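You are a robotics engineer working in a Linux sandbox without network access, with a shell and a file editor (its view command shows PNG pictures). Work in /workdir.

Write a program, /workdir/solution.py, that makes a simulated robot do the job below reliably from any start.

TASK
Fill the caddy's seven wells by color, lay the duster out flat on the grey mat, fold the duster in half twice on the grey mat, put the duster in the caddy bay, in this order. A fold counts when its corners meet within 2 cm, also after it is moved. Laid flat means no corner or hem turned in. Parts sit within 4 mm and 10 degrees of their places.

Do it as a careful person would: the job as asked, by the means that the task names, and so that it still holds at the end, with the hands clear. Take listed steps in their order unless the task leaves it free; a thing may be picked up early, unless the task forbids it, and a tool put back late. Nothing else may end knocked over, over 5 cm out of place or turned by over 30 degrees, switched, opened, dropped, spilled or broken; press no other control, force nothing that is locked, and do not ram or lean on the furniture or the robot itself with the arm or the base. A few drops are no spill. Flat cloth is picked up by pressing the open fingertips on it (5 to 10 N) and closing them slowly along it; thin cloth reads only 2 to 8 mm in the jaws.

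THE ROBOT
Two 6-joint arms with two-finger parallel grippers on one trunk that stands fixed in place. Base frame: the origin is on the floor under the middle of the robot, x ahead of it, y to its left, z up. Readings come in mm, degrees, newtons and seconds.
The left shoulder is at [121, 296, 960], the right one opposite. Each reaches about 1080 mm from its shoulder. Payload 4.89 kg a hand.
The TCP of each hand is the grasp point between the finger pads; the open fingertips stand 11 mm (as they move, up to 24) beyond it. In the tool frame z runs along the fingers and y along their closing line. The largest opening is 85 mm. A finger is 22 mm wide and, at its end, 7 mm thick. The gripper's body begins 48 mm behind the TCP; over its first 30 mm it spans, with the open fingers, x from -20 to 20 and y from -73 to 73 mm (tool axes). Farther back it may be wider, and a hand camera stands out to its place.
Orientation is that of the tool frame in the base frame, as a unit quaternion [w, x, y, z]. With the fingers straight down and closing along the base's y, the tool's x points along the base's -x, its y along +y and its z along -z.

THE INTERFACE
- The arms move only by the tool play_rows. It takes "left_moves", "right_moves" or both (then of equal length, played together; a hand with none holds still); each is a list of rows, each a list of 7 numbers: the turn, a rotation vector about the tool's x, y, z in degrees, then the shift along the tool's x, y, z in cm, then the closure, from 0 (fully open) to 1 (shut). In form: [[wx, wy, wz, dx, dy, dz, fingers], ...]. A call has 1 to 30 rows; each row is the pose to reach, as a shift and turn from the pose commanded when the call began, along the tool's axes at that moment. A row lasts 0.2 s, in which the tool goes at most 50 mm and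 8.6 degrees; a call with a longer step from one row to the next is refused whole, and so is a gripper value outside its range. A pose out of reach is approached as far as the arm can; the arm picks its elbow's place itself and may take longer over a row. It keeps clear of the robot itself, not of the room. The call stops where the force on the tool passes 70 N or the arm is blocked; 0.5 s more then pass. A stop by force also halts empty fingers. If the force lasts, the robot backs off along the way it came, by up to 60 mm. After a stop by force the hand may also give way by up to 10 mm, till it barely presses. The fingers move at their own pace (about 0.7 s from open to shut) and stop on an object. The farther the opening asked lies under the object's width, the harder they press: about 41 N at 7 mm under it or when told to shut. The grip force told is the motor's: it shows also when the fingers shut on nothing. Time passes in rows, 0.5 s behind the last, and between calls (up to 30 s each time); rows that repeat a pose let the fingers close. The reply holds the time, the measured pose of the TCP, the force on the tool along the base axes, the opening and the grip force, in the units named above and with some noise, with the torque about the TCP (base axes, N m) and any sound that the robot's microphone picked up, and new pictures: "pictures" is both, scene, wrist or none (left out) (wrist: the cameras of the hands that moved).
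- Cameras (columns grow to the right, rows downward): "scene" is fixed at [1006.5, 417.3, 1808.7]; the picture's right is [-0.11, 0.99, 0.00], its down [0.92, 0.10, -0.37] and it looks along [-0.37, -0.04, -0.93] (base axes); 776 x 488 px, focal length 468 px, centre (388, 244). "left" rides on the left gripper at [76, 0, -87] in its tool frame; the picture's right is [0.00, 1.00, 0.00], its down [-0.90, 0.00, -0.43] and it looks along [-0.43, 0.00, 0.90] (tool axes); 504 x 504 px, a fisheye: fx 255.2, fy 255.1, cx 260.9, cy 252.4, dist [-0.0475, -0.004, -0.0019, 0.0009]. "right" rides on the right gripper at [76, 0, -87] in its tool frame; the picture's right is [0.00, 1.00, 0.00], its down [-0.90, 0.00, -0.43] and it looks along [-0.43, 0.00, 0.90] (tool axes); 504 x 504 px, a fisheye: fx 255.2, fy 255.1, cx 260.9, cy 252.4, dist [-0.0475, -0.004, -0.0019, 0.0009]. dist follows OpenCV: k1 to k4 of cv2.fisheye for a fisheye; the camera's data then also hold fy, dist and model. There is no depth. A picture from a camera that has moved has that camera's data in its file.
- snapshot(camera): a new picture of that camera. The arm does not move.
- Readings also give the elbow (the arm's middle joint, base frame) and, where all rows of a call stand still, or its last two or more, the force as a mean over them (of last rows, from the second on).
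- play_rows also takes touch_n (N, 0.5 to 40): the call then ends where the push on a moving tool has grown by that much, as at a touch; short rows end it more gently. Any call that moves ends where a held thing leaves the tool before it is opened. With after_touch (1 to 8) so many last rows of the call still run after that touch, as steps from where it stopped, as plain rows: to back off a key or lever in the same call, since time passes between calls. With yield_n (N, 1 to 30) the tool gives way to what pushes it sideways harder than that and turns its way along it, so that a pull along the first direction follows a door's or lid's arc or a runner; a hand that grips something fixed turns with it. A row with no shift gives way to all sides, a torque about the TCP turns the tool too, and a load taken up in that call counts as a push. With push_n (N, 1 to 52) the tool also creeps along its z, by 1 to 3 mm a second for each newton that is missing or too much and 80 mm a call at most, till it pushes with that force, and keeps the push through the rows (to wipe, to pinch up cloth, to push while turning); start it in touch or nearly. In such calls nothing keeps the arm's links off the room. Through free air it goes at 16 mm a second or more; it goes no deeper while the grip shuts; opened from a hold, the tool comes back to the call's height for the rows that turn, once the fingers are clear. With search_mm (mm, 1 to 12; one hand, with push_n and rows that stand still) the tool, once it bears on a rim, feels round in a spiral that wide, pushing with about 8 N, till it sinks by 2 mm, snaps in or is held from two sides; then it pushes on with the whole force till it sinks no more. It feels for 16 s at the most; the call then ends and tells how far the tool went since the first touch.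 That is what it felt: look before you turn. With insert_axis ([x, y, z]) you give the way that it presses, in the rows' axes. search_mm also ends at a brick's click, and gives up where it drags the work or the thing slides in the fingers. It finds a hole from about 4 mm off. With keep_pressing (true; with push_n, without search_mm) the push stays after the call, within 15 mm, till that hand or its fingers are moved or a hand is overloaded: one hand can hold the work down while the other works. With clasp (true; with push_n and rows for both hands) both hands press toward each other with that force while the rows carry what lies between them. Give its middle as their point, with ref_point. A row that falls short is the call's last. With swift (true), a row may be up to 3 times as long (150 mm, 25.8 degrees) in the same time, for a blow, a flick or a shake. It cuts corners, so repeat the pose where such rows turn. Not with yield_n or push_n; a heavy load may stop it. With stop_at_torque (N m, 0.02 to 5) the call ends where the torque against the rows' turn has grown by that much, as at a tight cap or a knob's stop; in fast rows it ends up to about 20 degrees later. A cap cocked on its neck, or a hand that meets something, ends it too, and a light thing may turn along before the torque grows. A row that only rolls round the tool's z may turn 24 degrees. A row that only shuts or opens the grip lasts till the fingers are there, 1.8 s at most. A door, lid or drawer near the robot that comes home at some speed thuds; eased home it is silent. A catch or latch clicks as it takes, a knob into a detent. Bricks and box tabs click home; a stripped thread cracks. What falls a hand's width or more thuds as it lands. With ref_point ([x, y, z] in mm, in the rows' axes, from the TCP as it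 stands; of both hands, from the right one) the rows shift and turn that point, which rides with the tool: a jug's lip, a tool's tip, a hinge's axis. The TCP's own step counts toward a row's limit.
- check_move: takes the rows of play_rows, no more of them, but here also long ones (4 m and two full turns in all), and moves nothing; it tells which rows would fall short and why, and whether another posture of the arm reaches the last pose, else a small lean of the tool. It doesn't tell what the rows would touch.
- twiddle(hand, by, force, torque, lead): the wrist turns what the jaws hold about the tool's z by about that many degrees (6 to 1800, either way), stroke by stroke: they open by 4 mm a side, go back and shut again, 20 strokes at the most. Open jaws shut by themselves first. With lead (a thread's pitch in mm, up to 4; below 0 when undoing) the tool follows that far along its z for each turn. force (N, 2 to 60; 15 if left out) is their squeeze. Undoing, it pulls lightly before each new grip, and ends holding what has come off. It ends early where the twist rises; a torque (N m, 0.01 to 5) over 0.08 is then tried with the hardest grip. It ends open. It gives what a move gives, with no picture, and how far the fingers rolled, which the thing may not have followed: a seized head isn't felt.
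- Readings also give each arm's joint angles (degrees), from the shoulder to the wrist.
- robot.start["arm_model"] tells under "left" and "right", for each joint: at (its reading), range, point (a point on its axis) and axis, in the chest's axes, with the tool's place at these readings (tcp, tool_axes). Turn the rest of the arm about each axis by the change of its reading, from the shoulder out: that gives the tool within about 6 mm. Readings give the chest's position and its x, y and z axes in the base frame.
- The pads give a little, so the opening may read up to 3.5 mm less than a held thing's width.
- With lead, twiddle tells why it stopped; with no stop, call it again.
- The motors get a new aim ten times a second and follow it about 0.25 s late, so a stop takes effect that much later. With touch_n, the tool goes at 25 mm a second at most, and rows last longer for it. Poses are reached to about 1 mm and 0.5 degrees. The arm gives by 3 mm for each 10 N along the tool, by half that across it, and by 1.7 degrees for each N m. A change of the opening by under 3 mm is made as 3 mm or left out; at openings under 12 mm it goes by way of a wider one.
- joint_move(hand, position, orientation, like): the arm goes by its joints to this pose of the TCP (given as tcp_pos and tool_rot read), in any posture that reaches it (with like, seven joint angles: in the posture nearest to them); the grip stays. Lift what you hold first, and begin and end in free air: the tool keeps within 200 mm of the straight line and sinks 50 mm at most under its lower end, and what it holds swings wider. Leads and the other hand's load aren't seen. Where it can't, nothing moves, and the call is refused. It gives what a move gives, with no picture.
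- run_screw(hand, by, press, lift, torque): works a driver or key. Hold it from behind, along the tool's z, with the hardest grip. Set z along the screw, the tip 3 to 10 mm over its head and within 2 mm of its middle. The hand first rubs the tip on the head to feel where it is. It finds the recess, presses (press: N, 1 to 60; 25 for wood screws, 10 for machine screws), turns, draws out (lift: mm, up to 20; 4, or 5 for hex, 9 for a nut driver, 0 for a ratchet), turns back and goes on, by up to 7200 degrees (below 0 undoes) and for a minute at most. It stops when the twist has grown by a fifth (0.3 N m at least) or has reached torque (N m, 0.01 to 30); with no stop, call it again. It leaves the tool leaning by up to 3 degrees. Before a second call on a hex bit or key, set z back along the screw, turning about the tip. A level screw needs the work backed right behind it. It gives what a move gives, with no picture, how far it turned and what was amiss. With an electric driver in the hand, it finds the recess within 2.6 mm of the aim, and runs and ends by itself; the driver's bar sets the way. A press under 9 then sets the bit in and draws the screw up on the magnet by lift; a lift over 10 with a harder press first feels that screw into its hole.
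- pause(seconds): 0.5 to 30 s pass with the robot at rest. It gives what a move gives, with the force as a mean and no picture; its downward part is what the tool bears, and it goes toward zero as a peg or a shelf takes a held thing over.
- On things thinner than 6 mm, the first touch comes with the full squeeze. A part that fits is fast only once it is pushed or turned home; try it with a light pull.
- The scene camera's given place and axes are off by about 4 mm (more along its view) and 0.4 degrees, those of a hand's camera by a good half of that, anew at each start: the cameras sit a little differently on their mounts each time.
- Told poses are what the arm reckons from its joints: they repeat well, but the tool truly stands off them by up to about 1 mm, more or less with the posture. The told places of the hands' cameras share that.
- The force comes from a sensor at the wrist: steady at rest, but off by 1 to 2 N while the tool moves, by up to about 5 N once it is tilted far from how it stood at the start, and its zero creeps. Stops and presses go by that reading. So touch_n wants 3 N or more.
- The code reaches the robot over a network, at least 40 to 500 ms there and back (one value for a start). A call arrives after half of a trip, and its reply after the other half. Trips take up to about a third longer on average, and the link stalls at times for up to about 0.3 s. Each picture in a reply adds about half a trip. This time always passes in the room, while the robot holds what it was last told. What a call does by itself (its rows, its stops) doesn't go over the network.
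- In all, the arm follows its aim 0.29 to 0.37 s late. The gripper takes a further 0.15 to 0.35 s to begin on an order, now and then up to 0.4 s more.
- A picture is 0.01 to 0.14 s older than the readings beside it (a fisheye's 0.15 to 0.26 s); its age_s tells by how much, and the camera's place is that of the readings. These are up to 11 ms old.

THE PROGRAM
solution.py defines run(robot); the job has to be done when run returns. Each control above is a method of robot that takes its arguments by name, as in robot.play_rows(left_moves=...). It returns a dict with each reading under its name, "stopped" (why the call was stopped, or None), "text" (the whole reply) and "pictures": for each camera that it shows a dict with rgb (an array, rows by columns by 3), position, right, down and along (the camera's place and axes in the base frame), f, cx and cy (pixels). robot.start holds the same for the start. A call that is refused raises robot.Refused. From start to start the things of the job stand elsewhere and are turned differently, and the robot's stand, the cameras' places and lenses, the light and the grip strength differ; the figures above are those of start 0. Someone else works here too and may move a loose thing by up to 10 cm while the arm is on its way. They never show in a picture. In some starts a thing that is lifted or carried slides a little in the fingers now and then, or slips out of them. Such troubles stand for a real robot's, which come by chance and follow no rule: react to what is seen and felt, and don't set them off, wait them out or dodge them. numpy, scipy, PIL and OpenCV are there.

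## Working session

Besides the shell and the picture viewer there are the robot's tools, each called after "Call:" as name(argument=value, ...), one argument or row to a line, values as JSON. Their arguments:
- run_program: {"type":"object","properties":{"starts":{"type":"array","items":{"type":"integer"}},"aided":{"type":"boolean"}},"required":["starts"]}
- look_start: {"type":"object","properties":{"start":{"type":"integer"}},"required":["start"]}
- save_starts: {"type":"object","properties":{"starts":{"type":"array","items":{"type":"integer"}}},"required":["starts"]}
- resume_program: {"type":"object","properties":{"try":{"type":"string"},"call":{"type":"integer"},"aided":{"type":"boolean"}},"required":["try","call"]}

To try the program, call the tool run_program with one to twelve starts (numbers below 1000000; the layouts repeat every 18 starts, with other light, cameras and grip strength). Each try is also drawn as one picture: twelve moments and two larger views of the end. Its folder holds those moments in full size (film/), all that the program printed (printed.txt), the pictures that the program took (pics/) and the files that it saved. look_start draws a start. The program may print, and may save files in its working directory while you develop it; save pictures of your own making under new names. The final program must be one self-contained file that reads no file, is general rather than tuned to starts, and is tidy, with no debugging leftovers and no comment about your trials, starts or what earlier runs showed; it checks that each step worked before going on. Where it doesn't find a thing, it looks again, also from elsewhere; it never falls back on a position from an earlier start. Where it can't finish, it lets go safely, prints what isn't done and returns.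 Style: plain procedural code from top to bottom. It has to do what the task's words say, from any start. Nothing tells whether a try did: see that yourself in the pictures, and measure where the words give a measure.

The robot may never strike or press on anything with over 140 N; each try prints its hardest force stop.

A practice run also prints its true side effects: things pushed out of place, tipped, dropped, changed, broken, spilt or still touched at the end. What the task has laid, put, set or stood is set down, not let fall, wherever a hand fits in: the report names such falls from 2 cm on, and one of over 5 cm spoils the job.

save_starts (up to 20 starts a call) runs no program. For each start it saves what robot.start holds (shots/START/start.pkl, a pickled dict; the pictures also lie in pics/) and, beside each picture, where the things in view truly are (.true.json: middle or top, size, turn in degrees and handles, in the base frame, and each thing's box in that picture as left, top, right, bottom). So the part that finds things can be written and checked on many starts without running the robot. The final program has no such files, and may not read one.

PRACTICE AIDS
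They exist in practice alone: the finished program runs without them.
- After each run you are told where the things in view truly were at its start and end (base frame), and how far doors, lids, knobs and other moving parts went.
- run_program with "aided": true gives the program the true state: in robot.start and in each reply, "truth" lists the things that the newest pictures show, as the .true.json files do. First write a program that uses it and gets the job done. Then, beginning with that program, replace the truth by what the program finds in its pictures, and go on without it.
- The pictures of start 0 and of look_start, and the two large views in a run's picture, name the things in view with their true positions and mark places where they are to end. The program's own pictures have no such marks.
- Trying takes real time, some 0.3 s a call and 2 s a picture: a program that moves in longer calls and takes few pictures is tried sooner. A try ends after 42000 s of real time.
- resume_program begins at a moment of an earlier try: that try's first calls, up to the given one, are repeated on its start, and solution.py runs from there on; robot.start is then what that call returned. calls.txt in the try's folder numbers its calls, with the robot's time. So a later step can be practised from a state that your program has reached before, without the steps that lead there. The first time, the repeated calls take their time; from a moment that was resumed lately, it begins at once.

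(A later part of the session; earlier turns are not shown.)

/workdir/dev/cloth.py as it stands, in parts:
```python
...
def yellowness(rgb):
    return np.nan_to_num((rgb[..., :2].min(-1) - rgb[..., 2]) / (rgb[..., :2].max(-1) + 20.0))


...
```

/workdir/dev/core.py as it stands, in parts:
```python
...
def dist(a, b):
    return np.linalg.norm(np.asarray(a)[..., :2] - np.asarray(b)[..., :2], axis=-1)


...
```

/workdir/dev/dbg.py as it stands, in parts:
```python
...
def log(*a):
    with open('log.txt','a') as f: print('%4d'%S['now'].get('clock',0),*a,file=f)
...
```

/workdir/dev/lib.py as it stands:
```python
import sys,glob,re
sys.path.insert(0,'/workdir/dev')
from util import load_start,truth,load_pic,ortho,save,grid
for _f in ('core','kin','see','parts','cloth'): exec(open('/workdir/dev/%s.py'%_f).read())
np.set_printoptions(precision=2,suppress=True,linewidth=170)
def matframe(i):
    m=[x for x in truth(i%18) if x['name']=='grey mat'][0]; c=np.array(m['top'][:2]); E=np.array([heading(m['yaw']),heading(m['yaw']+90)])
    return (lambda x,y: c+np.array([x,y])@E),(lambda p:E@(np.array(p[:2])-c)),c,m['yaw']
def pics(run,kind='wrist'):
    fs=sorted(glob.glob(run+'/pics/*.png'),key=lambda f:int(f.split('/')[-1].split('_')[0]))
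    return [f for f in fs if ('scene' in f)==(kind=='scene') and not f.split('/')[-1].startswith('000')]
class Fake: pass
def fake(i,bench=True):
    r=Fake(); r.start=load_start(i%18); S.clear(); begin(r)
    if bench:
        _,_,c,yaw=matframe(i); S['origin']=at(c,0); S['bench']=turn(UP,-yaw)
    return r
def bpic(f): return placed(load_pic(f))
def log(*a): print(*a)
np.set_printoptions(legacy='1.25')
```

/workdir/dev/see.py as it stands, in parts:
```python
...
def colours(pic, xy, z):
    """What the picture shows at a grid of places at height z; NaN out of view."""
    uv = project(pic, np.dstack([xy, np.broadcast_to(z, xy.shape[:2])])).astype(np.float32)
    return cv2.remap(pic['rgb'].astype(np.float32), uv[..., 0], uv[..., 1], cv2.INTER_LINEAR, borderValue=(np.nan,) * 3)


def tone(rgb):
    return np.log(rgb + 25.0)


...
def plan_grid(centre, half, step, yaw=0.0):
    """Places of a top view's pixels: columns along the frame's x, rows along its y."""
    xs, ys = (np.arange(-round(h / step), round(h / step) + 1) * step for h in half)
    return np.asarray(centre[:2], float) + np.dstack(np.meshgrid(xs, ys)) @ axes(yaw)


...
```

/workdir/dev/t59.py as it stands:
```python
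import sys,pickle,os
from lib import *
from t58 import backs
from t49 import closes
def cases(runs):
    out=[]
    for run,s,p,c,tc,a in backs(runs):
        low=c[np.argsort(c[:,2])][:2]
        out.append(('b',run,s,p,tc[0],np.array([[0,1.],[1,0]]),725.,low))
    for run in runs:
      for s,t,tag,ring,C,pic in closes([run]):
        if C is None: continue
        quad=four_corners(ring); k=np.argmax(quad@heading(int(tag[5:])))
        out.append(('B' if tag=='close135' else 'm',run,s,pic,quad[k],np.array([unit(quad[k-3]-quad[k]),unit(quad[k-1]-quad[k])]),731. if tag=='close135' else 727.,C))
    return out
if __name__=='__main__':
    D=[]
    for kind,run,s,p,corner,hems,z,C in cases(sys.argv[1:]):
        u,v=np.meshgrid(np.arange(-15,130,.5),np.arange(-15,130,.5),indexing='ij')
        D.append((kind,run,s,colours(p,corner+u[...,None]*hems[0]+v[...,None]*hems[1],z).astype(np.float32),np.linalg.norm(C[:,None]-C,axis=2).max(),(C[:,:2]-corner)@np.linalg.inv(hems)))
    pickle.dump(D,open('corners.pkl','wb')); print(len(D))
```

View /workdir/my/a.png

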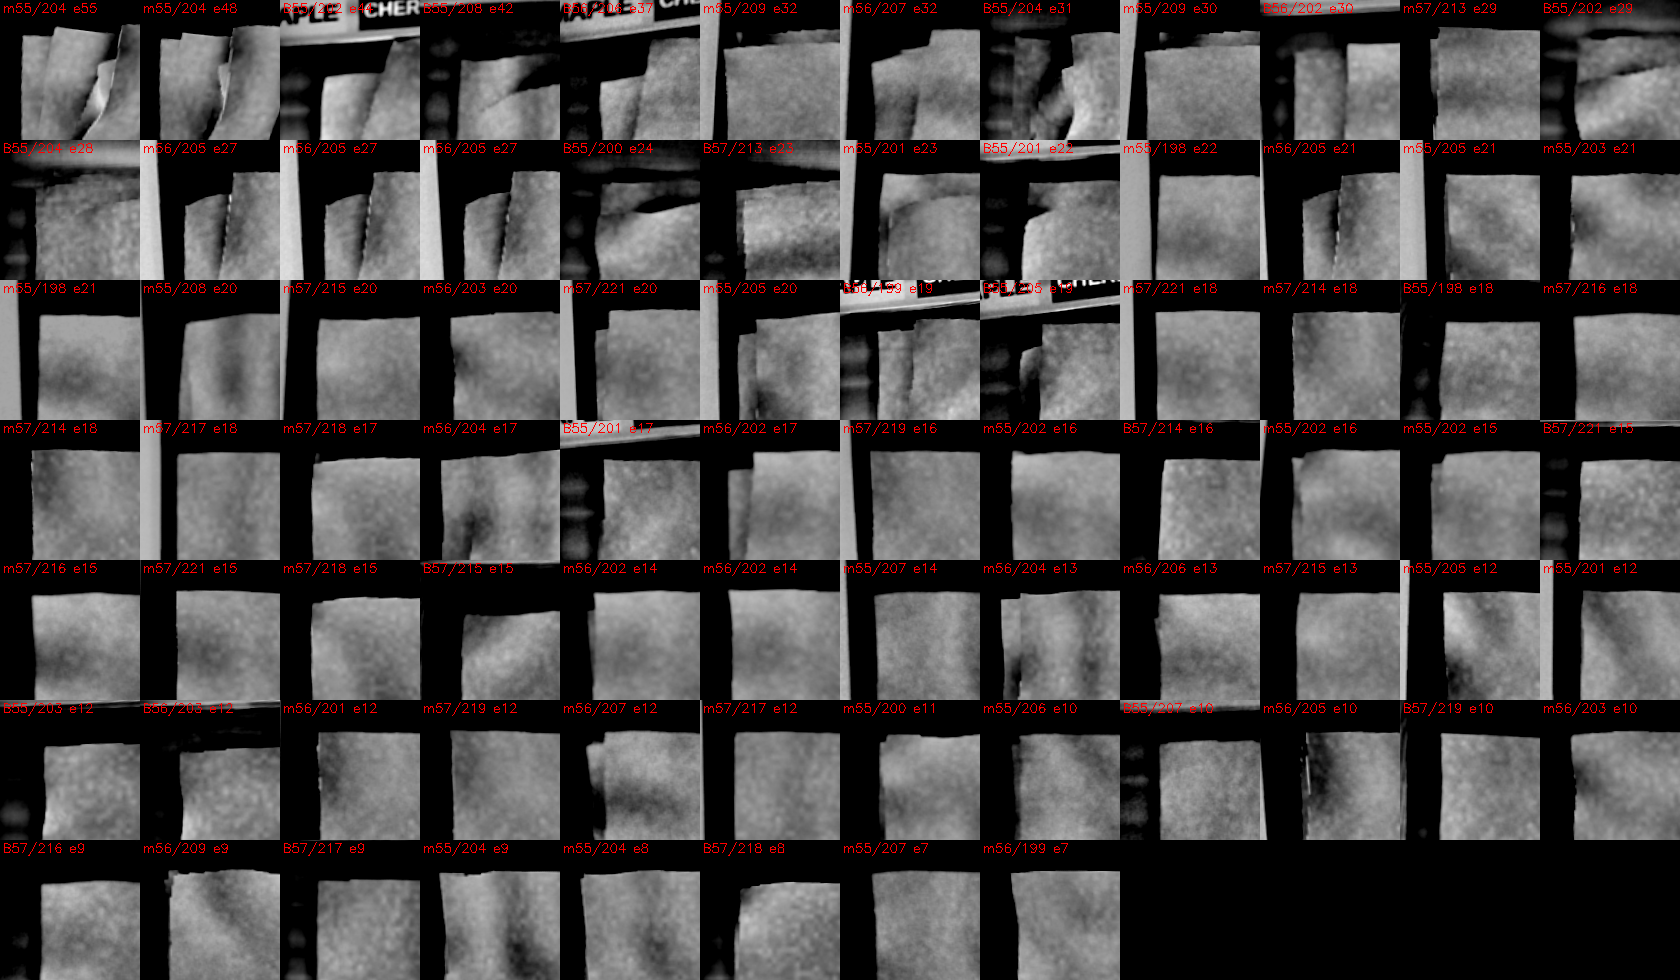

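```bash
cd /workdir/dev; grep -n "def plan_grid" -A6 see.py; cat > t62.py <<'E'
import sys,pickle
from lib import *
from t59 import cases
def sharp(pic,corner,z,inset,sa,reach=75.):
    best=[];noise=[]
    for yaw in range(0,180,15):
        grid=plan_grid(corner,(reach+12,reach+12),0.5,yaw)
        plan=np.nan_to_num(colours(pic,grid,z))
        y=cv2.GaussianBlur(yellowness(plan),(0,0),2.)
        cloth=y>0.6*np.percentile(y,95)
        inside=(ndimage.distance_transform_edt(cloth)>2*inset)&(dist(grid,corner)<reach)
        h=abs(ndimage.gaussian_filter(tone(plan[...,:2].mean(2)),(sa,2.),order=(0,2)))[inside]
        best.append(h.max(initial=0)); noise.append(np.median(h))
    return max(best)*1000,max(best)/np.mean(noise)
R=[]
for kind,run,s,p,corner,hems,z,C in cases(sys.argv[1:]):
    R.append((kind,np.linalg.norm(C[:,None]-C,axis=2).max(),[sharp(p,corner,z,i,sa) for i,sa in((12,4.),(14,7.))]))
for kind in 'bmB':
  for k in range(2):
    print(kind,k,' '.join('%d:%.1f/%.0f'%(r[1],*r[2][k]) for r in sorted(R,key=lambda r:-r[1]) if r[0]==kind))
E
time python3 t62.py 152 153 154 155 156 157
```

```text
47:def plan_grid(centre, half, step, yaw=0.0):
48-    """Places of a top view's pixels: columns along the frame's x, rows along its y."""
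49-    xs, ys = (np.arange(-round(h / step), round(h / step) + 1) * step for h in half)
50-    return np.asarray(centre[:2], float) + np.dstack(np.meshgrid(xs, ys)) @ axes(yaw)
51-
52-
53-def contrast(image, blur):
b 0 72:14.5/18 37:16.4/22 27:24.9/31 24:16.5/26 24:26.4/33 24:11.6/15 23:51.2/65 18:5.4/7 16:5.6/6 16:4.9/6 15:3.9/5 14:4.9/6 13:4.1/6 13:4.8/6 12:3.9/6 11:4.6/7 11:5.6/8 11:5.4/7 11:4.9/6 10:6.1/7 10:5.7/6 10:4.3/6 10:7.7/8 9:5.0/6 9:6.1/8 8:4.2/5 8:5.9/7 8:6.0/7 8:3.8/6 8:4.2/6 8:5.5/7 7:4.2/6 7:6.0/7 7:5.2/6 7:5.1/6 7:5.3/7 6:4.7/7 6:4.1/6 6:5.7/7 6:5.7/6 6:3.8/6 6:5.2/7 5:5.0/6 5:3.9/6 5:4.7/5 5:4.6/6 5:3.9/6 4:5.9/7 4:4.8/7 4:4.4/5 4:4.7/7 4:3.8/6 4:4.3/6 3:5.4/7 2:4.4/7 1:4.7/6 1:4.9/7
b 1 72:13.3/19 37:11.9/18 27:18.3/28 24:6.9/13 24:21.1/31 24:10.0/15 23:48.4/72 18:4.0/6 16:4.8/7 16:3.8/5 15:3.1/5 14:3.8/6 13:3.3/6 13:3.7/6 12:3.2/5 11:3.6/6 11:4.4/7 11:3.7/5 11:3.6/6 10:5.0/7 10:4.4/6 10:3.6/6 10:4.5/5 9:4.3/6 9:4.4/7 8:3.4/5 8:4.0/6 8:4.9/7 8:3.1/6 8:3.1/5 8:4.4/7 7:3.3/6 7:4.7/6 7:3.9/6 7:4.1/6 7:4.5/7 6:3.5/6 6:3.9/7 6:4.4/6 6:4.5/6 6:3.3/6 6:3.7/6 5:3.9/6 5:3.2/6 5:3.9/5 5:4.0/6 5:3.1/5 4:4.4/6 4:3.9/6 4:3.4/5 4:3.4/6 4:3.3/6 4:3.2/5 3:4.4/7 2:3.9/7 1:4.1/6 1:4.0/6
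m 0 55:28.1/28 48:55.3/48 32:4.4/6 32:14.8/17 30:5.6/8 29:4.7/6 27:16.7/17 27:18.6/19 27:19.5/21 23:8.3/11 22:4.2/6 21:24.0/27 21:5.3/7 21:4.0/6 21:4.0/6 20:3.7/5 20:3.9/6 20:4.4/6 20:4.4/6 20:5.2/6 18:4.2/6 18:5.5/8 18:3.8/6 18:5.3/8 18:4.8/7 17:5.1/7 17:16.0/18 17:5.6/9 16:4.8/7 16:3.8/6 16:3.7/6 15:3.8/6 15:4.0/6 15:4.7/6 15:5.6/8 14:3.9/6 14:3.6/6 14:4.3/6 13:5.5/7 13:4.8/6 13:4.0/6 12:6.0/7 12:4.9/7 12:5.1/7 12:4.7/7 12:4.3/5 12:5.1/7 11:3.8/6 10:4.7/6 10:5.6/7 10:4.6/6 9:4.5/6 9:5.8/7 8:5.7/7 7:5.1/7 7:5.2/7
m 1 55:26.4/29 48:53.1/50 32:3.6/6 32:13.3/18 30:4.0/6 29:3.9/6 27:15.1/19 27:16.9/21 27:18.7/24 23:7.0/11 22:3.1/5 21:19.9/27 21:4.4/7 21:3.2/5 21:2.9/5 20:2.9/5 20:3.1/5 20:3.6/6 20:3.2/5 20:4.2/6 18:3.2/5 18:4.1/7 18:2.9/5 18:4.2/7 18:4.0/7 17:3.8/7 17:15.6/21 17:2.6/5 16:3.6/6 16:3.1/6 16:3.1/6 15:2.8/5 15:3.2/5 15:3.4/5 15:4.3/7 14:3.0/5 14:2.8/5 14:3.4/5 13:4.5/6 13:3.7/6 13:3.1/5 12:4.7/7 12:3.7/6 12:3.8/6 12:3.6/6 12:3.4/5 12:4.3/7 11:3.0/5 10:3.7/6 10:4.3/6 10:3.6/6 9:3.5/6 9:4.7/6 8:4.6/7 7:4.0/6 7:4.4/7
B 0 44:10.3/11 42:50.1/44 37:14.8/14 31:61.3/43 30:16.4/18 29:22.6/23 28:12.6/11 24:57.8/51 23:7.6/7 22:22.3/24 19:14.2/13 19:33.6/32 18:5.6/6 17:7.5/9 16:7.3/8 15:6.9/7 15:28.3/33 12:5.3/6 12:6.2/6 10:5.8/6 10:5.8/7 9:5.5/7 9:6.2/7 8:6.3/7
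B 1 44:9.5/12 42:47.3/48 37:12.7/15 31:48.3/42 30:15.2/19 29:18.7/22 28:10.0/11 24:53.5/57 23:6.3/7 22:13.4/18 19:12.6/14 19:9.3/11 18:4.2/6 17:5.7/8 16:5.6/8 15:5.0/6 15:7.9/11 12:4.5/6 12:4.8/6 10:4.5/6 10:4.6/7 9:4.1/6 9:5.1/7 8:4.8/7
real	1m36.925s
user	1m26.340s
sys	0m13.274s
```

```bash
cd /workdir/dev; sed -i 's/top (\[\\d.\]+)/top (-?[\\d.]+)/' t55.py; python3 t55.py 157; cat > t63.py <<'E'
# doubled outline against true shear, and packet outcome
import sys,glob,re,numpy as np
def C(l): return np.array([[int(v) for v in m] for m in re.findall(r'\((-?\d+),(-?\d+),(-?\d+)\)',l)],float)
rows=[]
for run in sys.argv[1:]:
  for f in sorted(glob.glob('/workdir/runs/%s_start*/log.txt'%run)):
    s=int(re.search(r'start(\d+)',f)[1]); st=0
    for l in open(f):
        if 'TRUE flat' in l: c0=C(l); st=1
        elif st==1 and 'TRUE survey' in l:
            c=C(l); o=np.argsort(c0[:,1]); st=2; D=[]; order=[]
            for p in (o[:2],o[2:]):
                p=p[np.argsort(c0[p,0])]; D.append(c[p[1]]-c[p[0]]); order.append(p)
        elif st==2 and ' close ' in l:
            q=np.array(eval(re.search(r'\[\[.*\]\]',l)[0])); q=q[np.argsort(q[:,0])]; left,right=np.linalg.norm(q[0]-q[1]),np.linalg.norm(q[2]-q[3]); st=3
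            rows.append([abs(D[1][1]),'%s %d near %+3d %+3d far %+3d %+3d  L %d R %d diff %2d'%(run,s,*D[0][:2],*D[1][:2],left,right,left-right)])
        elif st==3 and '# over' in l: ov=l.split('over')[1].strip()
        elif st==3 and 'trailing' in l: st=4; t=np.array(eval(l.split('trailing')[1]))
        elif st==4 and 'TRUE survey' in l:
            c=C(l); P=c[[order[1][0],order[1][1],order[0][1],order[0][0]]]; st=0
            rows[-1][1]+=' ov %s | y %s x %s all %s'%(ov,(P[:,1]-t[0,1]).round().astype(int),(P[:,0]-t[0,0]).round().astype(int),re.search(r'all (\d+)',l)[1])
for r in sorted(rows): print(r[1])
E
python3 t63.py 155 156 157
```

```text
-11.5 157 213 H 3.6>3.6   seen   1.5 top 19>29 len 148 y [ 0 14 -7 -2] dy [ 0 -8 -7 -1]
-10.0 157 217 H 6.0>5.2   seen   1.0 top 15>16 len 151 y [  0   1 -10  -9] dy [-1 -9 -9 -9]
 -9.5 157 216 D 6.8>6.0   seen   1.0 top 17>22 len 151 y [  0  -6 -11 -14] dy [-1 -9 -7 -7]
 -9.5 157 218 D 6.0>2.7   seen   1.0 top 16>18 len 151 y [  0  -7 -13 -13] dy [-4 -9 -5 -7]
 -9.0 157 215 D 5.6>4.9   seen  -1.0 top 15>22 len 153 y [ 0  1 -9 -8] dy [ -1  -9 -10 -10]
 -8.5 157 214 H 6.4>2.9   seen   0.0 top 16>18 len 148 y [  0  -5 -12 -10] dy [ 0 -3 -4 -3]
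 -7.5 157 221 D 6.1>2.3   seen   1.5 top 18>25 len 150 y [  0  -7 -10 -12] dy [ -3 -10  -9  -7]
 -6.5 157 219 H 6.7>3.0   seen  -0.5 top 17>18 len 151 y [ 0  1 -6 -6] dy [ -1  -9  -9 -10]
157 215 near  +8  -2 far  +3  +0  L 301 R 297 diff  4 ov [20. 22.] | y [ 4  5 -5 -4] x [ 0  4 10  1] all 13
155 200 near  +4  +0 far  +4  -1  L 283 R 290 diff -7 ov [23. 22.] | y [ 2  2 -8 -4] x [1 5 6 3] all 11
155 204 near  +1  +3 far  +5  +1  L 289 R 290 diff -1 ov [18. 23.] | y [ 1 -1 -3 -2] x [ 3  6  0 -2] all 8
156 203 near  +6  +7 far  +6  +1  L 293 R 292 diff  1 ov [25. 23.] | y [ 6  2 -2 -3] x [0 4 6 2] all 10
156 205 near  +7  -4 far  +2  +1  L 297 R 296 diff  1 ov [20. 18.] | y [4 3 4 6] x [ 0  3  3 -2] all 10
156 208 near +32  -4 far  +9  +1  L 285 R 293 diff -7 ov [17. 27.] | y [  0 -15  86   6] x [  0  71 117 -10] all 150
157 217 near  +3  -1 far  +7  -1  L 291 R 285 diff  6 ov [17. 21.] | y [ 4  5 -6 -5] x [ 0  6  2 -2] all 12
155 201 near  +6  +7 far  +3  +2  L 290 R 294 diff -3 ov [23. 19.] | y [ 7  7 -2 -1] x [4 4 5 0] all 12
155 202 near  +0  +4 far  +1  -2  L 282 R 286 diff -4 ov [22. 22.] | y [  0   0 -15  -8] x [ 4  6 10  6] all 16
156 199 near  -1  +1 far  +4  -2  L 298 R 292 diff  6 ov [21. 22.] | y [2 3 0 0] x [ 0  4 -2 -2] all 7
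156 207 near  +5  -8 far  +4  -2  L 292 R 289 diff  3 ov [20. 20.] | y [ 2  6 -2  8] x [ 2  0  6 -2] all 12
157 219 near  +8  +2 far  +4  +2  L 293 R 286 diff  7 ov [24. 18.] | y [-1  0 -7 -7] x [ 2  4  2 -4] all 12
155 206 near  +5  -5 far  -1  -3  L 297 R 290 diff  7 ov [20. 19.] | y [ 1  3 -1  3] x [ 3 11  4  0] all 10
156 201 near  +9  +1 far  +6  +3  L 296 R 291 diff  5 ov [22. 19.] | y [10  6  4  4] x [ 2  7  6 -1] all 12
156 206 near  +5  +3 far  +0  +3  L 300 R 292 diff  8 ov [22. 21.] | y [ 6 -2  2  2] x [ 3 10  3 -1] all 13
155 201 near -20  +6 far +10  +4  L 289 R 284 diff  4 ov [25. 21.] | y [ 6  6 -5  0] x [ 2  3  0 19] all 23
155 203 near +10  -2 far  +2  -4  L 293 R 292 diff  1 ov [21. 28.] | y [  4   4 -14 -14] x [ 2  2 14  6] all 21
156 202 near  +4  +4 far  -1  +4  L 291 R 290 diff  1 ov [24. 21.] | y [ 8 -1 -1 -3] x [ 2  6  2 -3] all 14
155 202 near  -3  +1 far  -3  +5  L 293 R 292 diff  0 ov [20. 20.] | y [ 2  1 -2 -2] x [3 6 0 2] all 16
155 207 near  +1  +3 far +13  +5  L 289 R 287 diff  2 ov [19. 23.] | y [ 1  0 -3 -4] x [0 7 2 1] all 7
157 218 near  +0  +3 far  -9  +5  L 293 R 287 diff  5 ov [21. 17.] | y [ 8  0 -6 -6] x [ 0  6 -4  4] all 15
155 207 near +10  -2 far  +8  -6  L 291 R 290 diff  0 ov [23. 21.] | y [ 2  4 -4 -1] x [ 1 10  6 -4] all 17
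157 214 near  +6  +7 far  +2  +6  L 295 R 286 diff  9 ov [26. 17.] | y [ 4  0 -8 -6] x [-3  2 -1 -5] all 18
157 216 near  +6  +6 far  +5  +6  L 299 R 290 diff  8 ov [18. 16.] | y [10  4 -1 -4] x [-1  6  4  0] all 15
155 198 near  -5  +8 far  +1  +7  L 296 R 295 diff  0 ov [23. 20.] | y [12 -2 -4 -8] x [-2  4 -2 -2] all 21
155 205 near  +4  +5 far  +3  +7  L 298 R 296 diff  1 ov [19. 19.] | y [18  6  0  0] x [11 -2  0 -3] all 21
156 209 near  +2  -3 far  +1  +7  L 286 R 291 diff -4 ov [17. 19.] | y [6 0 2 6] x [-2 -1 -5 -2] all 9
157 221 near  +4  +7 far  +4  +7  L 298 R 289 diff  8 ov [19. 14.] | y [ 8  2 -2 -4] x [ 1  7  1 -3] all 15
156 204 near  +3  -5 far  -6  -8  L 295 R 287 diff  7 ov [15. 23.] | y [-2  0 -2  6] x [ 4  5 -4 -7] all 13
155 199 near  +4  +5 far +28 +11  L 296 R 296 diff  0 ov [14. 19.] | y [  4 -12  10   6] x [-2 22  0 -4] all 31
155 204 near +14  +6 far  -4 -12  L 290 R 288 diff  1 ov [18. 21.] | y [-57 -41  -5 -10] x [12  6 22  2] all 55
155 205 near  +6  +4 far  +2 +13  L 300 R 299 diff  1 ov [23. 22.] | y [ 8  2  0 -2] x [ 0  2  3 -1] all 12
155 209 near  -2 +17 far -15 +13  L 303 R 297 diff  6 ov [27. 21.] | y [ 16  -5  -1 -12] x [-3  0  3 10] all 30
157 213 near  +6  +0 far +20 -16  L 291 R 288 diff  2 ov [21. 23.] | y [ 4 18 -3  2] x [ 2 19  1 -5] all 29
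155 208 near  +3  +3 far +20 -20  L 287 R 293 diff -5 ov [11. 25.] | y [ 0 14 -1  0] x [-1 12  2  3] all 20
157 213 near +262 -23 far +257 -22  L 292 R 289 diff  3
155 202 near +252 +68 far +258 +75  L 290 R 297 diff -6
```

```bash
cd /workdir/dev; cat see.py; cat parts.py
```

```text
def project(pic, points):
    """Pixels of points given in the base frame."""
    d = np.asarray(points, float) - pic['position']
    x, y, z = d @ pic['right'], d @ pic['down'], d @ pic['along']
    if pic.get('model') == 'fisheye':
        r = np.hypot(x, y) + 1e-9
        t = np.arctan2(r, z)
        k = np.polyval([*pic['dist'][::-1], 1.0], t * t) * t / r
        k = np.where(t < 1.08, k, 1e3)
    else:
        k = 1.0 / np.maximum(z, 1e-3)
    return np.stack([pic['cx'] + pic['f'] * k * x, pic['cy'] + pic.get('fy', pic['f']) * k * y], -1)


def colours(pic, xy, z):
    """What the picture shows at a grid of places at height z; NaN out of view."""
    uv = project(pic, np.dstack([xy, np.broadcast_to(z, xy.shape[:2])])).astype(np.float32)
    return cv2.remap(pic['rgb'].astype(np.float32), uv[..., 0], uv[..., 1], cv2.INTER_LINEAR, borderValue=(np.nan,) * 3)


def tone(rgb):
    return np.log(rgb + 25.0)


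def fit_ring(pic, centre, z, radius, slack=3.0):
    """Centre, radius and edge share of the round edge nearest to a guess."""
    centre = np.array(centre[:2], float)
    rays = heading(np.arange(0, 360, 5.0)).T
    for reach in (slack, 1.5):
        radii = radius + np.arange(-reach - 0.5, reach + 0.6, 0.125)
        patch = np.nan_to_num(np.sqrt(colours(pic, centre + rays[:, None] * radii[None, :, None], z)))
        edge = np.linalg.norm(patch[:, 8:] - patch[:, :-8], axis=2)
        edge = cv2.GaussianBlur(edge, (7, 1), 1.5)
        found, strength = radii[4:-4][edge.argmax(1)], edge.max(1)
        A = np.column_stack([rays, np.ones(len(rays))])
        trust = np.minimum(strength / 1.0, 1.0)
        fit = np.array([0.0, 0.0, np.median(found)])
        for scale in (reach, 1.0, 0.5, 0.3, 0.3, 0.3):
            w = trust / (1 + ((A @ fit - found) / scale) ** 2) + 1e-6
            fit = np.linalg.lstsq(A * w[:, None], found * w, rcond=None)[0]
        centre, radius = centre + fit[:2], fit[2]
    return centre, radius, float(np.mean((abs(A @ fit - found) < 0.6) & (strength > 0.25)))


def plan_grid(centre, half, step, yaw=0.0):
    """Places of a top view's pixels: columns along the frame's x, rows along its y."""
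    xs, ys = (np.arange(-round(h / step), round(h / step) + 1) * step for h in half)
    return np.asarray(centre[:2], float) + np.dstack(np.meshgrid(xs, ys)) @ axes(yaw)


def contrast(image, blur):
    """Light and dark against the surroundings, from -1 to 1; 0 out of view."""
    grey = tone(image.mean(2))
    seen = np.isfinite(grey).astype(np.float32)
    grey = np.nan_to_num(grey)
    around = cv2.GaussianBlur(grey, (0, 0), blur) / (cv2.GaussianBlur(seen, (0, 0), blur) + 1e-6)
    return (np.tanh((grey - around) / 0.15) * seen).astype(np.float32)


def best_match(field, grid, pattern, yaws):
    """Score, place and turn at which a pattern fits a top view best."""
    side = int(np.hypot(*pattern.shape)) // 2
    middle = (np.array(pattern.shape[::-1]) - 1) / 2
    best = (-1.0, None, None)
    for yaw in yaws:
        A = axes(yaw).T
        turned = cv2.warpAffine(pattern, np.column_stack([A, side - A @ middle]), (2 * side + 1, 2 * side + 1))
        score = cv2.filter2D(field, -1, turned, borderType=cv2.BORDER_CONSTANT) / np.sum(pattern ** 2)
        spot = np.unravel_index(score.argmax(), score.shape)
        best = max(best, (float(score[spot]), grid[spot], float(yaw)), key=lambda b: b[0])
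    return best


def mat_edges(pic, centre, yaw, slack):
    """Points on the mat's outline near a guess of it, with the outward direction there."""
    along = np.linspace(-0.9, 0.9, 30)
    sides = np.array([[1.0, 0.0], [0.0, 1.0], [-1.0, 0.0], [0.0, -1.0]])
    spots = np.concatenate([(side + along[:, None] * side[::-1]) * MAT_HALF for side in sides]) @ axes(yaw) + centre
    outward = np.repeat(sides, len(along), axis=0)
    steps = np.arange(-slack - 3, slack + 3.1, 0.5)
    strip = colours(pic, spots[:, None] + (outward @ axes(yaw))[:, None] * steps[None, :, None], MAT_TOP).mean(2)
    rise = cv2.GaussianBlur(np.nan_to_num(strip[:, 12:] - strip[:, :-12]), (9, 1), 2.0)
    good = (rise.max(1) > 25) & np.isfinite(strip).all(1)
    return (spots + outward @ axes(yaw) * steps[6:-6][rise.argmax(1)][:, None])[good], outward[good]


def fit_mat(pic, centre, yaw):
    """The mat's middle, turn and apparent scale from its outline, and the share of the outline that fits."""
    for slack in (14.0, 6.0):
        points, outward = mat_edges(pic, centre, yaw, slack)
        if len(points) < 20:
            return centre, yaw, 1.0, 0.0
        miss = lambda v: np.sum((points - v[:2]) @ axes(v[2]).T * outward, 1) - abs(outward) @ MAT_HALF * v[3]
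        fit = least_squares(miss, [*centre, yaw, 1.0], loss='cauchy', f_scale=1.5).x
        centre, yaw = fit[:2], fit[2]
    return centre, yaw, fit[3], np.sum(abs(miss(fit)) < 2.5) / 120


def find_mat(pic):
    grid = plan_grid((750.0, 150.0), (600.0, 800.0), 6.0)
    drawn = np.where((abs(plan_grid((0, 0), MAT_HALF + 36, 6.0)) < MAT_HALF).all(2), 60.0, 160.0)
    _, centre, yaw = best_match(contrast(colours(pic, grid, MAT_TOP), 3.0), grid, contrast(drawn[..., None], 3.0), np.arange(0, 180, 3))
    return fit_mat(pic, centre, yaw if heading(yaw + 90.0) @ centre > 0 else yaw - 180.0)


def without_hand(pic):
    """A hand camera's picture with the rows that show the fingers blanked."""
    rgb = pic['rgb'].astype(np.float32)
    rgb[int(pic['cy']) + 14:] = np.nan
    return {**pic, 'rgb': rgb}


def true_up(hand, pic):
    """Corrects the hand camera's sideways place by the seam between the shut fingers: a dark line with like pads on both sides."""
    p, R = pose(hand)
    across, along = np.meshgrid(np.arange(-12.5, 12.5, 0.1), np.arange(-2.0, 16.0))
    points = p + np.dstack([np.full_like(across, 11.0), across, along]) @ R.T
    profile = ndimage.gaussian_filter1d(tone(colours(pic, points[..., :2], points[..., 2])).mean((0, 2)), 3.0)
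    around = np.lib.stride_tricks.sliding_window_view(profile, 141)
    dip = np.minimum(around[:, 45], around[:, 95]) - around[:, 70] - abs(around - around[:, ::-1]).mean(1)
    if dip.max() > 0.1:
        S['lens_shift'][hand][0] -= across[0, 70 + dip.argmax()]
    log('true_up', hand, dip.max().round(2), S['lens_shift'][hand][0].round(1)) #DBG


def colour_gap(a, b, shade=0.4):
    """Difference of two tones, in which light and shade count by this share only."""
    d = a - b
    return np.linalg.norm(d - (1.0 - shade) * d.mean(-1, keepdims=True), axis=-1)


# ---------------------------------------------------------------- the caddy

POT, STICK = 19.5, 9.5                     # radii
PART_HEIGHT = {POT: 52.0, STICK: 50.0}
DECK, RIM, WELL_FLOOR = 740.0, 745.0, 726.0
WELLS = [(POT, np.array([x, 41.0])) for x in (-68.0, 0.0, 68.0)] + [(STICK, np.array([x, -23.0])) for x in (-75.0, -25.0, 25.0, 75.0)]
LABEL_GAP = {POT: 32.3, STICK: 23.0}       # from a well toward the bay
DECK_HALF = np.array([99.0, 68.0])
BAY_HALF = 93.0
BAY = np.array([0.0, -154.0])              # places on the caddy are told from the middle of its deck
LIFT = 64.0                                # carries a part over the others


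def on_caddy(spot):
    centre, yaw = S['caddy']
    return centre + spot @ axes(yaw)


def over_caddy(places, spare=0.0):
    centre, yaw = S['caddy']
    local = (places - centre) @ axes(yaw).T
    return (abs(local[..., 0]) < DECK_HALF[0] + spare) & (local[..., 1] < DECK_HALF[1] + spare) & (local[..., 1] > BAY[1] - DECK_HALF[0] - spare)


def near_wells(spare):
    grid = plan_grid((0, 0), DECK_HALF, 2.5)
    return np.any([dist(grid, spot) < radius + spare for radius, spot in WELLS], axis=0)


def find_caddy(pic, centre, half):
    """Score, middle and turn of the deck: by its empty wells at first, later by its labels and grain."""
    grid = plan_grid(centre, half, 2.5)
    pattern = S.get('deck', contrast(np.where(near_wells(0.5), 25.0, 120.0)[..., None], 5.0))
    field = contrast(colours(pic, grid, DECK), 5.0)
    yaw = best_match(field, grid, pattern, np.arange(0, 360, 5))[2]
    return best_match(field, grid, pattern, yaw + np.arange(-4, 5))


def sight_caddy(hand):
    """Finds the caddy with the hand's camera, looking round its last known place."""
    for shift in [(0.0, 0.0), (-60.0, 0.0), (0.0, 80.0), (0.0, -80.0), (-160.0, 0.0)]:
        spot = S['caddy'][0] + shift
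        pic = look_from(hand, spot, 1000.0)
        score, centre, yaw = find_caddy(without_hand(pic), spot, (240.0, 240.0))
        log('sight_caddy', round(score, 2), centre, yaw) #DBG
        if score > 0.4:
            S['caddy'] = centre, yaw
            if dist(centre, spot) < 75.0:
                return pic
    raise Trouble('the caddy is not to be seen')


def read_caddy(hand):
    """Measures the empty deck, corrects the camera's place along its view by the deck's size, and reads the labels' colours."""
    for attempt in range(6):
        pic = sight_caddy(hand)
        rings = [fit_ring(pic, on_caddy(spot), DECK, radius + 0.5, 5.0) for radius, spot in WELLS]
        good = [(ring[0], spot) for ring, (_, spot) in zip(rings, WELLS) if ring[2] > 0.65]
        if len(good) < 4:
            S['caddy'] = S['caddy'][0] + 30.0 * heading(120.0 * attempt), S['caddy'][1]
            continue
        seen, drawn = (np.array([complex(*g[k]) for g in good]) for k in (0, 1))
        scale, shift = np.polyfit(drawn, seen, 1)
        S['caddy'] = centre, yaw = np.array([shift.real, shift.imag]), np.degrees(np.angle(scale))
        too_high = (pic['position'][2] - DECK) * (1.0 - 1.0 / abs(scale))
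        S['lens_shift'][hand][2] -= too_high / pic['along'][2]
        log('read_caddy', len(good), centre, round(yaw, 2), round(too_high, 1)) #DBG
        if abs(too_high) < 1.0:
            break
    else:
        raise Trouble('the wells are not to be made out')
    S['deck'] = contrast(colours(pic, plan_grid(centre, DECK_HALF, 2.5, yaw), DECK), 5.0) * ~near_wells(7.0)
    borders = plan_grid((0, 0), (18.0, 6.5), 0.5)[[0, 1, -2, -1]]
    S['labels'] = [tone(np.nanmedian(colours(pic, on_caddy(spot - [0.0, LABEL_GAP[radius]] + borders), DECK), axis=(0, 1))) for radius, spot in WELLS]
    log('labels', (np.exp(S['labels']) - 25).round().astype(int).tolist()) #DBG


def label_gap(tones, k):
    return 1.5 * np.percentile(colour_gap(tones, S['labels'][k], 0.17), 35)


def matches(tones, k, allowance):
    """Whether some tones are those of well k's label rather than of another well of its size."""
    gaps = [label_gap(tones, j) if well[0] == WELLS[k][0] else np.inf for j, well in enumerate(WELLS)]
    log('  colour', k, np.round(gaps, 2)) #DBG
    return gaps[k] <= min(gaps) + allowance and gaps[k] < 0.6


def top_tones(pic, xy, z, radius):
    return np.nan_to_num(tone(colours(pic, plan_grid(xy, (radius / 2, radius / 2), 1.0), z)))


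def unfilled_wells(hand):
    pic = sight_caddy(hand)
    return {k for k, (radius, spot) in enumerate(WELLS)
            if not matches(top_tones(pic, on_caddy(spot), WELL_FLOOR + PART_HEIGHT[radius], radius), k, 0.15)}


# ---------------------------------------------------------------- finding the parts

def outline(pic, centre, axis, radius):
    """Points just inside and just outside a part's outline, as the camera casts it on the level of its middle."""
    side = unit(np.cross(axis, [0.3, 0.5, 0.8]))
    ring = radius * heading(np.arange(0.0, 360.0, 15.0)).T @ [side, np.cross(axis, side)]
    rays = centre - pic['position'] + np.concatenate([ring + axis * PART_HEIGHT[radius] / 2, ring - axis * PART_HEIGHT[radius] / 2])
    cast = rays[:, :2] / rays[:, 2:] * (centre - pic['position'])[2] + (pic['position'] - centre)[:2]
    hull = cv2.convexHull(np.float32(cast))[:, 0]
    hull = np.vstack([hull, hull[:1]])
    run = np.r_[0.0, np.cumsum(dist(hull[1:], hull[:-1]))]
    points = np.column_stack([np.interp(np.arange(32) / 32 * run[-1], run, c) for c in hull.T])
    outward = (np.roll(points, -1, 0) - np.roll(points, 1, 0))[:, ::-1] * [1.0, -1.0]
    outward /= np.linalg.norm(outward, axis=1, keepdims=True)
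    return np.concatenate([points - 3.0 * outward, points + 2.2 * outward, 0.4 * points[::2]])


def outline_fit(pic, spots, z, axis, radius):
    """How well a part's outline follows edges of the picture at each of some close places, and the tones inside it."""
    seen = tone(colours(pic, spots[:, None] + outline(pic, at(spots.mean(0), z), axis, radius), z))
    inner, outer = seen[:, :32], seen[:, 32:64]
    along = sum(np.minimum(colour_gap(side, np.roll(side, 1, 1)), colour_gap(side, np.roll(side, -1, 1))) for side in (inner, outer))
    edges = np.nan_to_num(np.maximum(colour_gap(inner, outer) - along, 0.0))
    return np.tanh(edges / 0.12).mean(1), np.nan_to_num(np.concatenate([inner, seen[:, 64:]], 1))


def find_parts(pic, centre, half, radius, lying, before=None):
    """Likely parts of one size in a stretch of the bench: fit, place, tones and the bearing of a lying one.
    What looks the same in an earlier picture counts for less."""
    z = TABLE + (radius if lying else PART_HEIGHT[radius] / 2)
    axis = lambda yaw: at(heading(yaw), 0.0) if lying else UP
    found = []
    for tile in plan_grid(centre, half, 39.0).reshape(-1, 2):
        spots = plan_grid(tile, (18.0, 18.0), 3.0).reshape(-1, 2)
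        for yaw in range(0, 180, 15) if lying else [0]:
            fit = outline_fit(pic, spots, z, axis(yaw), radius)[0]
            found.append((fit.max(), spots[fit.argmax()], yaw))
    parts = []
    for rough, spot, yaw in sorted(found, key=lambda f: -f[0]):
        if rough > 0.4 and (spot < WALLS - radius + 8.0).all() and all(dist(spot, part[1]) > 1.5 * radius for part in parts):
            spots = plan_grid(spot, (4.0, 4.0), 1.0).reshape(-1, 2)
            fits = [(*outline_fit(pic, spots, z, axis(a), radius), a) for a in (yaw + np.arange(-10, 11, 2.5) if lying else [0])]
            fit, own, yaw = max(fits, key=lambda f: f[0].max())
            best = fit.argmax()
            stale = before is not None and np.median(abs(outline_fit(before, spots, z, axis(yaw), radius)[1] - own)[best].max(1)) < 0.1
            parts.append((float(fit[best]) - 0.4 * stale, spots[best], own[best], yaw))
    return parts


def place_parts(pic, spot, wanted, before, duds):
    """The likeliest place of each wanted part in a picture of the bench, and whether it has fallen over."""
    taken = [on_caddy(well) for k, (_, well) in enumerate(WELLS) if k not in wanted]
    seen = []
    for radius in {WELLS[k][0] for k in wanted}:
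        seen += [(radius, False, *part) for part in find_parts(pic, spot, (280.0, 240.0), radius, False) if not over_caddy(part[1])]
        if before:
            seen += [(radius, True, fit - 0.05 - 0.2 * over_caddy(xy), xy, own, yaw)
                     for fit, xy, own, yaw in find_parts(pic, spot, (240.0, 200.0), radius, True, before) if all(dist(xy, t) > 22.0 for t in taken)]
    cost = np.array([[label_gap(own, k) - fit if radius == WELLS[k][0] and all(j != k or dist(xy, dud) > 20.0 for j, dud in duds) else 9.0
                      for radius, _, fit, xy, own, _ in seen] + [-0.25] * len(wanted) for k in wanted])
    log('survey', len(seen), [(wanted[i], '|_'[seen[j][1]], seen[j][3].round().astype(int).tolist(), round(cost[i, j], 2), round(min([c for c, s in zip(cost[i], seen) if dist(s[3], seen[j][3]) > 30] + [0]), 2)) for i, j in zip(*linear_sum_assignment(cost)) if j < len(seen)]) #DBG
    return {wanted[i]: (seen[j][3], seen[j][1]) for i, j in zip(*linear_sum_assignment(cost)) if j < len(seen)}


def see_part(pic, k, xy):
    """Part k from close above: its place and, if it lies on its side, its bearing. None if it isn't there."""
    radius = WELLS[k][0]
    top = TABLE + PART_HEIGHT[radius]
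    spots = plan_grid(xy, (14.0, 14.0), 1.0).reshape(-1, 2)
    middle, size, clear = fit_ring(pic, spots[outline_fit(pic, spots, (TABLE + top) / 2, UP, radius)[0].argmax()], top, radius - 0.4, 2.5)
    log(' close', middle, round(size, 1), round(clear, 2)) #DBG
    stands = clear > 0.55 and abs(size - radius + 0.4) < 1.3 and matches(top_tones(pic, middle, top, radius), k, 0.05)
    if not (stands and clear > 0.75):
        for fit, place, own, yaw in sorted(find_parts(pic, xy, (0.0, 0.0), radius, True), key=lambda part: -part[0]):
            log(' lying', round(fit, 2), place, yaw) #DBG
            if fit > 0.6 + 0.2 * over_caddy(place) and matches(own, k, 0.1):
                return place, yaw
    return (middle, None) if stands else None


# ---------------------------------------------------------------- handling the parts

def holding_pose(xy, top, R):
    """The TCP's place where the pads hold an upright part just under its top."""
    return at(xy, top - 8.0) - 10.0 * R[:, 2]


def finger_room(xy, yaw, half_width, others):
    """Least gap between the opened fingers at a part and its neighbours."""
    gap = 99.0
    for spot, size in others:
        along, across = axes(yaw) @ (spot - xy)
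        gap = min(gap, np.hypot(along - np.clip(along, -24.0, 12.0), max(abs(abs(across) - half_width - 13.0) - 5.0, 0.0)) - size)
    return gap


def grip_cost(free, gap):
    return max(0.0, 20.0 - free) + 100 * (free < 0) + 3 * max(0.0, 8.0 - gap) + 50 * (gap < 1)


def plan_carry(hand, k, xy, others, tilts=(35.0, 27.0, 43.0), sides=(True, False)):
    """Headings of the tool at the part and at its well, and the tilt that it keeps between them."""
    radius, well = WELLS[k][0], on_caddy(WELLS[k][1])
    plans = []
    for tilt in tilts:
        best = {}
        for at_well, spot in enumerate((xy, well)):
            for yaw in np.arange(0.0, 360.0, 6.0):
                R = reach_rot(yaw, tilt)
                p = holding_pose(spot, TABLE + PART_HEIGHT[radius], R)
                roll = posture(hand, p, R)[1]
                free = min(margin(hand, p + shift, R) for shift in (0.0 * UP, LIFT * UP - at_well * at(3 * radius * heading(yaw), 0.0)))
                cost = abs(abs(roll) - 140.0) / 10 + grip_cost(free, 99.0 if at_well else finger_room(xy, yaw, radius, others))
                best[at_well, roll > 0] = min(best.get((at_well, roll > 0), (np.inf, 0.0)), (cost, yaw))
        plans += [(best[0, side][0] + best[1, side][0] + abs(tilt - 35.0) / 2 + 6 * (not side), best[0, side][1], best[1, side][1], tilt) for side in sides]
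    log(' plan', k, np.round(min(plans), 1)) #DBG
    return min(plans)[1:]


def holds(hand, size):
    return abs(width(hand) - size) < 5.0


def set_down(hand, p, R, opening):
    """Lowers what the hand holds till it bears, lets go and rises."""
    move(hand, (at(p, pose(hand)[0][2]), R), (p + 22.0 * UP, R), speed=120.0)
    move(hand, (p - 6.0 * UP, R, None, 8), touch_n=4.0)
    move(hand, (None, None, opening, 4))
    move(hand, (p + LIFT * UP, R), speed=110.0)


def pick_part(hand, radius, xy, R):
    """Grips the standing part under the hand and lifts it over the others."""
    p = holding_pose(xy, TABLE + PART_HEIGHT[radius], R)
    move(hand, (p + 34.0 * UP, R, 2 * radius + 16.0))
    if move(hand, (p, R), touch_n=6.0):
        move(hand, (None, None, 0.0))
        if not holds(hand, 2 * radius):
            move(hand, (None, None, width(hand) + 12.0))
    move(hand, (p + LIFT * UP, R), speed=110.0)
    return S['opening'][hand] == 0.0 and holds(hand, 2 * radius)


def sight_well(hand, k, yaw, R):
    """Brings the held part up to well k and measures the well's middle; None if it isn't where it was."""
    radius, spot = WELLS[k]
    travel(hand, holding_pose(on_caddy(spot) - (10.0 + 2.6 * radius) * heading(yaw), TABLE + PART_HEIGHT[radius], R) + LIFT * UP, R, speed=160.0)
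    if not holds(hand, 2 * radius):
        return None
    well, size, clear = fit_ring(look(hand), on_caddy(spot), DECK, radius + 0.4, 5.0)
    log(' well', well - on_caddy(spot), round(size, 2), round(clear, 2)) #DBG
    if clear < 0.65 or abs(size - radius - 0.3) > 1.0:
        return None
    S['caddy'] = well - spot @ axes(S['caddy'][1]), S['caddy'][1]
    return well


def seat_part(hand, radius, well, yaw, R):
    """Lowers the held part into a well, trying round the aim where it meets the rim."""
    for shift in [(0.0, 0.0)] + [r * heading(yaw + a) for r in (1.2, 2.4) for a in (0, 180, 60, 240, 120, 300)]:
        p = holding_pose(well + shift, TABLE + PART_HEIGHT[radius], R)
        move(hand, (at(p, pose(hand)[0][2]), R), (at(p, min(pose(hand)[0][2], p[2] + RIM - TABLE + 12.0)), R), (None, None, None, 2), speed=120.0)
        if not holds(hand, 2 * radius):
            return False
        move(hand, (p + 2.0 * UP, R, None, 10), touch_n=4.0)
        foot = pose(hand)[0][2] - p[2] + TABLE
        log(' peck', np.round(shift, 1), round(foot, 1), width(hand)) #DBG
        if foot < RIM - 7.0 and holds(hand, 2 * radius):
            move(hand, (None, None, 2 * radius + 14.0, 3))
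            move(hand, (p + LIFT * UP, R), speed=110.0)
            return True
        move(hand, (pose(hand)[0] + 6.0 * UP, R))
    move(hand, (p + LIFT * UP, R), speed=110.0)
    return False


def lying_pose(xy, level, R, opening):
    """The TCP's place with the lowest corner of the pads just above the bench under a lying part."""
    corner = finger_length(opening) * R[:, 2] - 11.0 * np.clip(2.0 * R[2, 0], -1.0, 1.0) * R[:, 0]
    return at(xy - corner[:2], level + 1.5 - finger_length(opening) * R[2, 2] + 11.0 * abs(R[2, 0]))


def grip_lying(hand, xy, R, size, spare):
    """Feels down to whatever a lying part rests on, grips the part and lifts it."""
    p = lying_pose(xy, TABLE, R, size)
    travel(hand, p + 75.0 * UP, R, size + spare)
    move(hand, (p + 50.0 * UP, R))
    move(hand, (p - 8.0 * UP, R, None, 12), touch_n=4.0)
    move(hand, (pose(hand)[0] + 3.0 * UP, R))
    move(hand, (None, None, 0.0))
    move(hand, (pose(hand)[0] + 60.0 * UP, R), speed=100.0)
    return holds(hand, size)


def lid_end(pic, xy, yaw):
    """+1 if a lying pot's lid, which is wider than its body, points along `yaw`, else -1."""
    widths = []
    for end in (1.0, -1.0):
        grid = plan_grid(xy + 20.0 * end * heading(yaw), (2.5, POT + 5.0), 0.25, yaw)
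        profile = np.nan_to_num(np.sqrt(colours(pic, grid, MAT_TOP + POT))).mean(1)
        edge = np.linalg.norm(profile[6:] - profile[:-6], axis=1)
        widths.append(len(edge) - 40 + edge[-40:].argmax() - edge[:40].argmax())
    log(' lid', np.array(widths) / 4) #DBG
    return 1.0 if widths[0] >= widths[1] else -1.0


def plan_lying_grip(hand, radius, xy, yaw, others):
    """Turn from the part's bearing, tilt and width of a grip that fits beside the neighbours: across the part or by its ends."""
    if not over_caddy(xy):
        rim = plan_grid(on_caddy(BAY * 0.6), (100.0, 160.0), 10.0, S['caddy'][1])
        others = others + [(spot, 2.0) for spot in np.concatenate([rim[0], rim[-1], rim[:, 0], rim[:, -1]]) if dist(spot, xy) < 90.0]
    grips = []
    for square in (0.0, 90.0, 180.0, 270.0):
        size = PART_HEIGHT[radius] if square % 180 else 2 * radius
        for askew in (0.0, 12.0, -12.0, 22.0, -22.0):
            gap = finger_room(xy, yaw + square + askew, size / 2 + abs(askew) / 4, others)
            for tilt in np.arange(-24.0, 43.0, 6.0):
                R = reach_rot(yaw + square + askew, tilt)
                p = lying_pose(xy, TABLE, R, size)
                free = min(margin(hand, p, R), margin(hand, p + 75.0 * UP, R))
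                grips.append((grip_cost(free, gap) + abs(tilt) / 4 + abs(askew) / 2 + size / 8, square, askew, tilt, size))
    log(' lying grip', np.round(min(grips), 1)) #DBG
    return min(grips)[1:]


def stand_up(hand, k, xy, yaw, top_end, others):
    """Takes a fallen part to the mat and stands it up there; tells its place, or None if the fingers lost it."""
    radius = WELLS[k][0]
    square, askew, tilt, size = plan_lying_grip(hand, radius, xy, yaw, others)
    if not grip_lying(hand, xy, reach_rot(yaw + square + askew, tilt), size, 14.0 + abs(askew) / 2):
        return None
    spot = np.clip(shoulder(hand)[:2], -MAT_HALF + 130.0, MAT_HALF - 130.0)
    across = bearing(spot - shoulder(hand)[:2]) - 100.0
    roll = posture(hand, *pose(hand))[1]
    turns = [(a, reach_rot(a + square, tilt)) for a in (across, across + 180.0)]
    laid, R = min(turns, key=lambda t: abs(posture(hand, at(spot, 800.0), t[1])[1] - roll) + 999 * (margin(hand, at(spot, 800.0), t[1]) < 0))
    p = lying_pose(spot, MAT_TOP, R, size)
    travel(hand, at(p, max(pose(hand)[0][2], p[2] + 60.0)), R, speed=160.0)
    if not holds(hand, size):
        return None
    set_down(hand, p, R, size + 14.0)

    pic = look_from(hand, spot, 900.0, 85.0)
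    seen = see_part(pic, k, spot)
    if seen is None or seen[1] is None:
        return None
    xy, yaw = seen
    top_end = lid_end(pic, xy, yaw) if radius == POT else top_end * np.sign(heading(yaw) @ heading(laid))
    down = yaw + 90.0 + 90.0 * top_end
    R = reach_rot(down, 45.0)
    if not grip_lying(hand, xy - 4.0 * heading(down), R, 2 * radius, 14.0):
        return None
    middle = R.T @ (at(xy, MAT_TOP + radius + 60.0) - pose(hand)[0])
    R = reach_rot(down, -45.0)
    move(hand, (at(xy, MAT_TOP + PART_HEIGHT[radius] / 2 + 45.0) - R @ middle, R, None, 14))
    if not holds(hand, 2 * radius):
        return None
    set_down(hand, at(xy, MAT_TOP + PART_HEIGHT[radius] / 2) - R @ middle, R, 2 * radius + 20.0)
    return xy


def carry_to_well(hand, k, xy, R, well_yaw, tilt):
    """Takes a standing part to its well and seats it; where that fails, the hand ends empty."""
    radius = WELLS[k][0]
    if not pick_part(hand, radius, xy, R):
        return False
    if dbg_drop(hand, k): return False #DBG
    for _ in range(3):
        well = sight_well(hand, k, well_yaw, reach_rot(well_yaw, tilt))
        if well is not None or not holds(hand, 2 * radius):
            break
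        sight_caddy(hand)
        well_yaw = plan_carry(hand, k, xy, [], [tilt], [posture(hand, *pose(hand))[1] > 0])[1]
    if well is not None and seat_part(hand, radius, well, well_yaw, reach_rot(well_yaw, tilt)):
        return True
    if holds(hand, 2 * radius):
        travel(hand, holding_pose(xy, TABLE + PART_HEIGHT[radius], R) + LIFT * UP, R, speed=160.0)
        set_down(hand, holding_pose(xy, TABLE + PART_HEIGHT[radius], R), R, 2 * radius + 16.0)
    return False


def fill_wells(hand):
    read_caddy(hand)
    wanted, places, duds, fell_from, before = set(range(len(WELLS))), {}, [], {}, None
    between = (S['caddy'][0] + [MAT_HALF[0] - 60.0, MAT_HALF[1] + 60.0]) / 2
    views = [between + shift for shift in [(0, 0), (0, 0), (0, -200), (-220, -200), (120, 40), (-200, 0), (160, -220), (0, 60)] * 2]
    view = 0
    for _ in range(70):
        if not places:
            wanted = wanted or unfilled_wells(hand)
            if not wanted or view == len(views):
                break
            pic = without_hand(look_from(hand, views[view], 1090.0, 0.0))
            places = place_parts(pic, views[view], sorted(wanted), before, duds)
            before, view, duds = before or pic, view + 1, duds if places else []
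            continue
        k = min(places, key=lambda j: dist(places[j][0], shoulder(hand)) + 999 * places[j][1] * (1 - 2 * over_caddy(places[j][0])))
        radius, xy = WELLS[k][0], places.pop(k)[0]
        others = [(spot, 25.0 if fallen else WELLS[j][0]) for j, (spot, fallen) in places.items()]
        pick_yaw, well_yaw, tilt = plan_carry(hand, k, xy, others)
        R = reach_rot(pick_yaw, tilt)
        travel(hand, holding_pose(xy, TABLE + PART_HEIGHT[radius], R) + LIFT * UP, R, 2 * radius + 36.0)
        seen = see_part(look(hand), k, xy)
        if seen is None:
            duds.append((k, xy))
            continue
        xy, lying = seen
        if lying is None:
            dbg_part(xy, R) #DBG
            fell_from[k] = xy
            if carry_to_well(hand, k, xy, R, well_yaw, tilt):
                wanted.remove(k)
                view = 1
                continue
        else:
            stood = stand_up(hand, k, xy, lying, np.sign(heading(lying) @ (xy - fell_from.get(k, xy)) + 1e-6), others)
            if stood is not None:
                places[k] = stood, False
                dbg_parts() #DBG
                continue
        duds = [(k, xy)] if lying is not None else []
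        places, view = {}, 1
        log('LOST', k, pose(hand)[0], width(hand)); dbg_parts() #DBG
    if wanted:
        raise Trouble('%d of the wells are not filled' % len(wanted))
```

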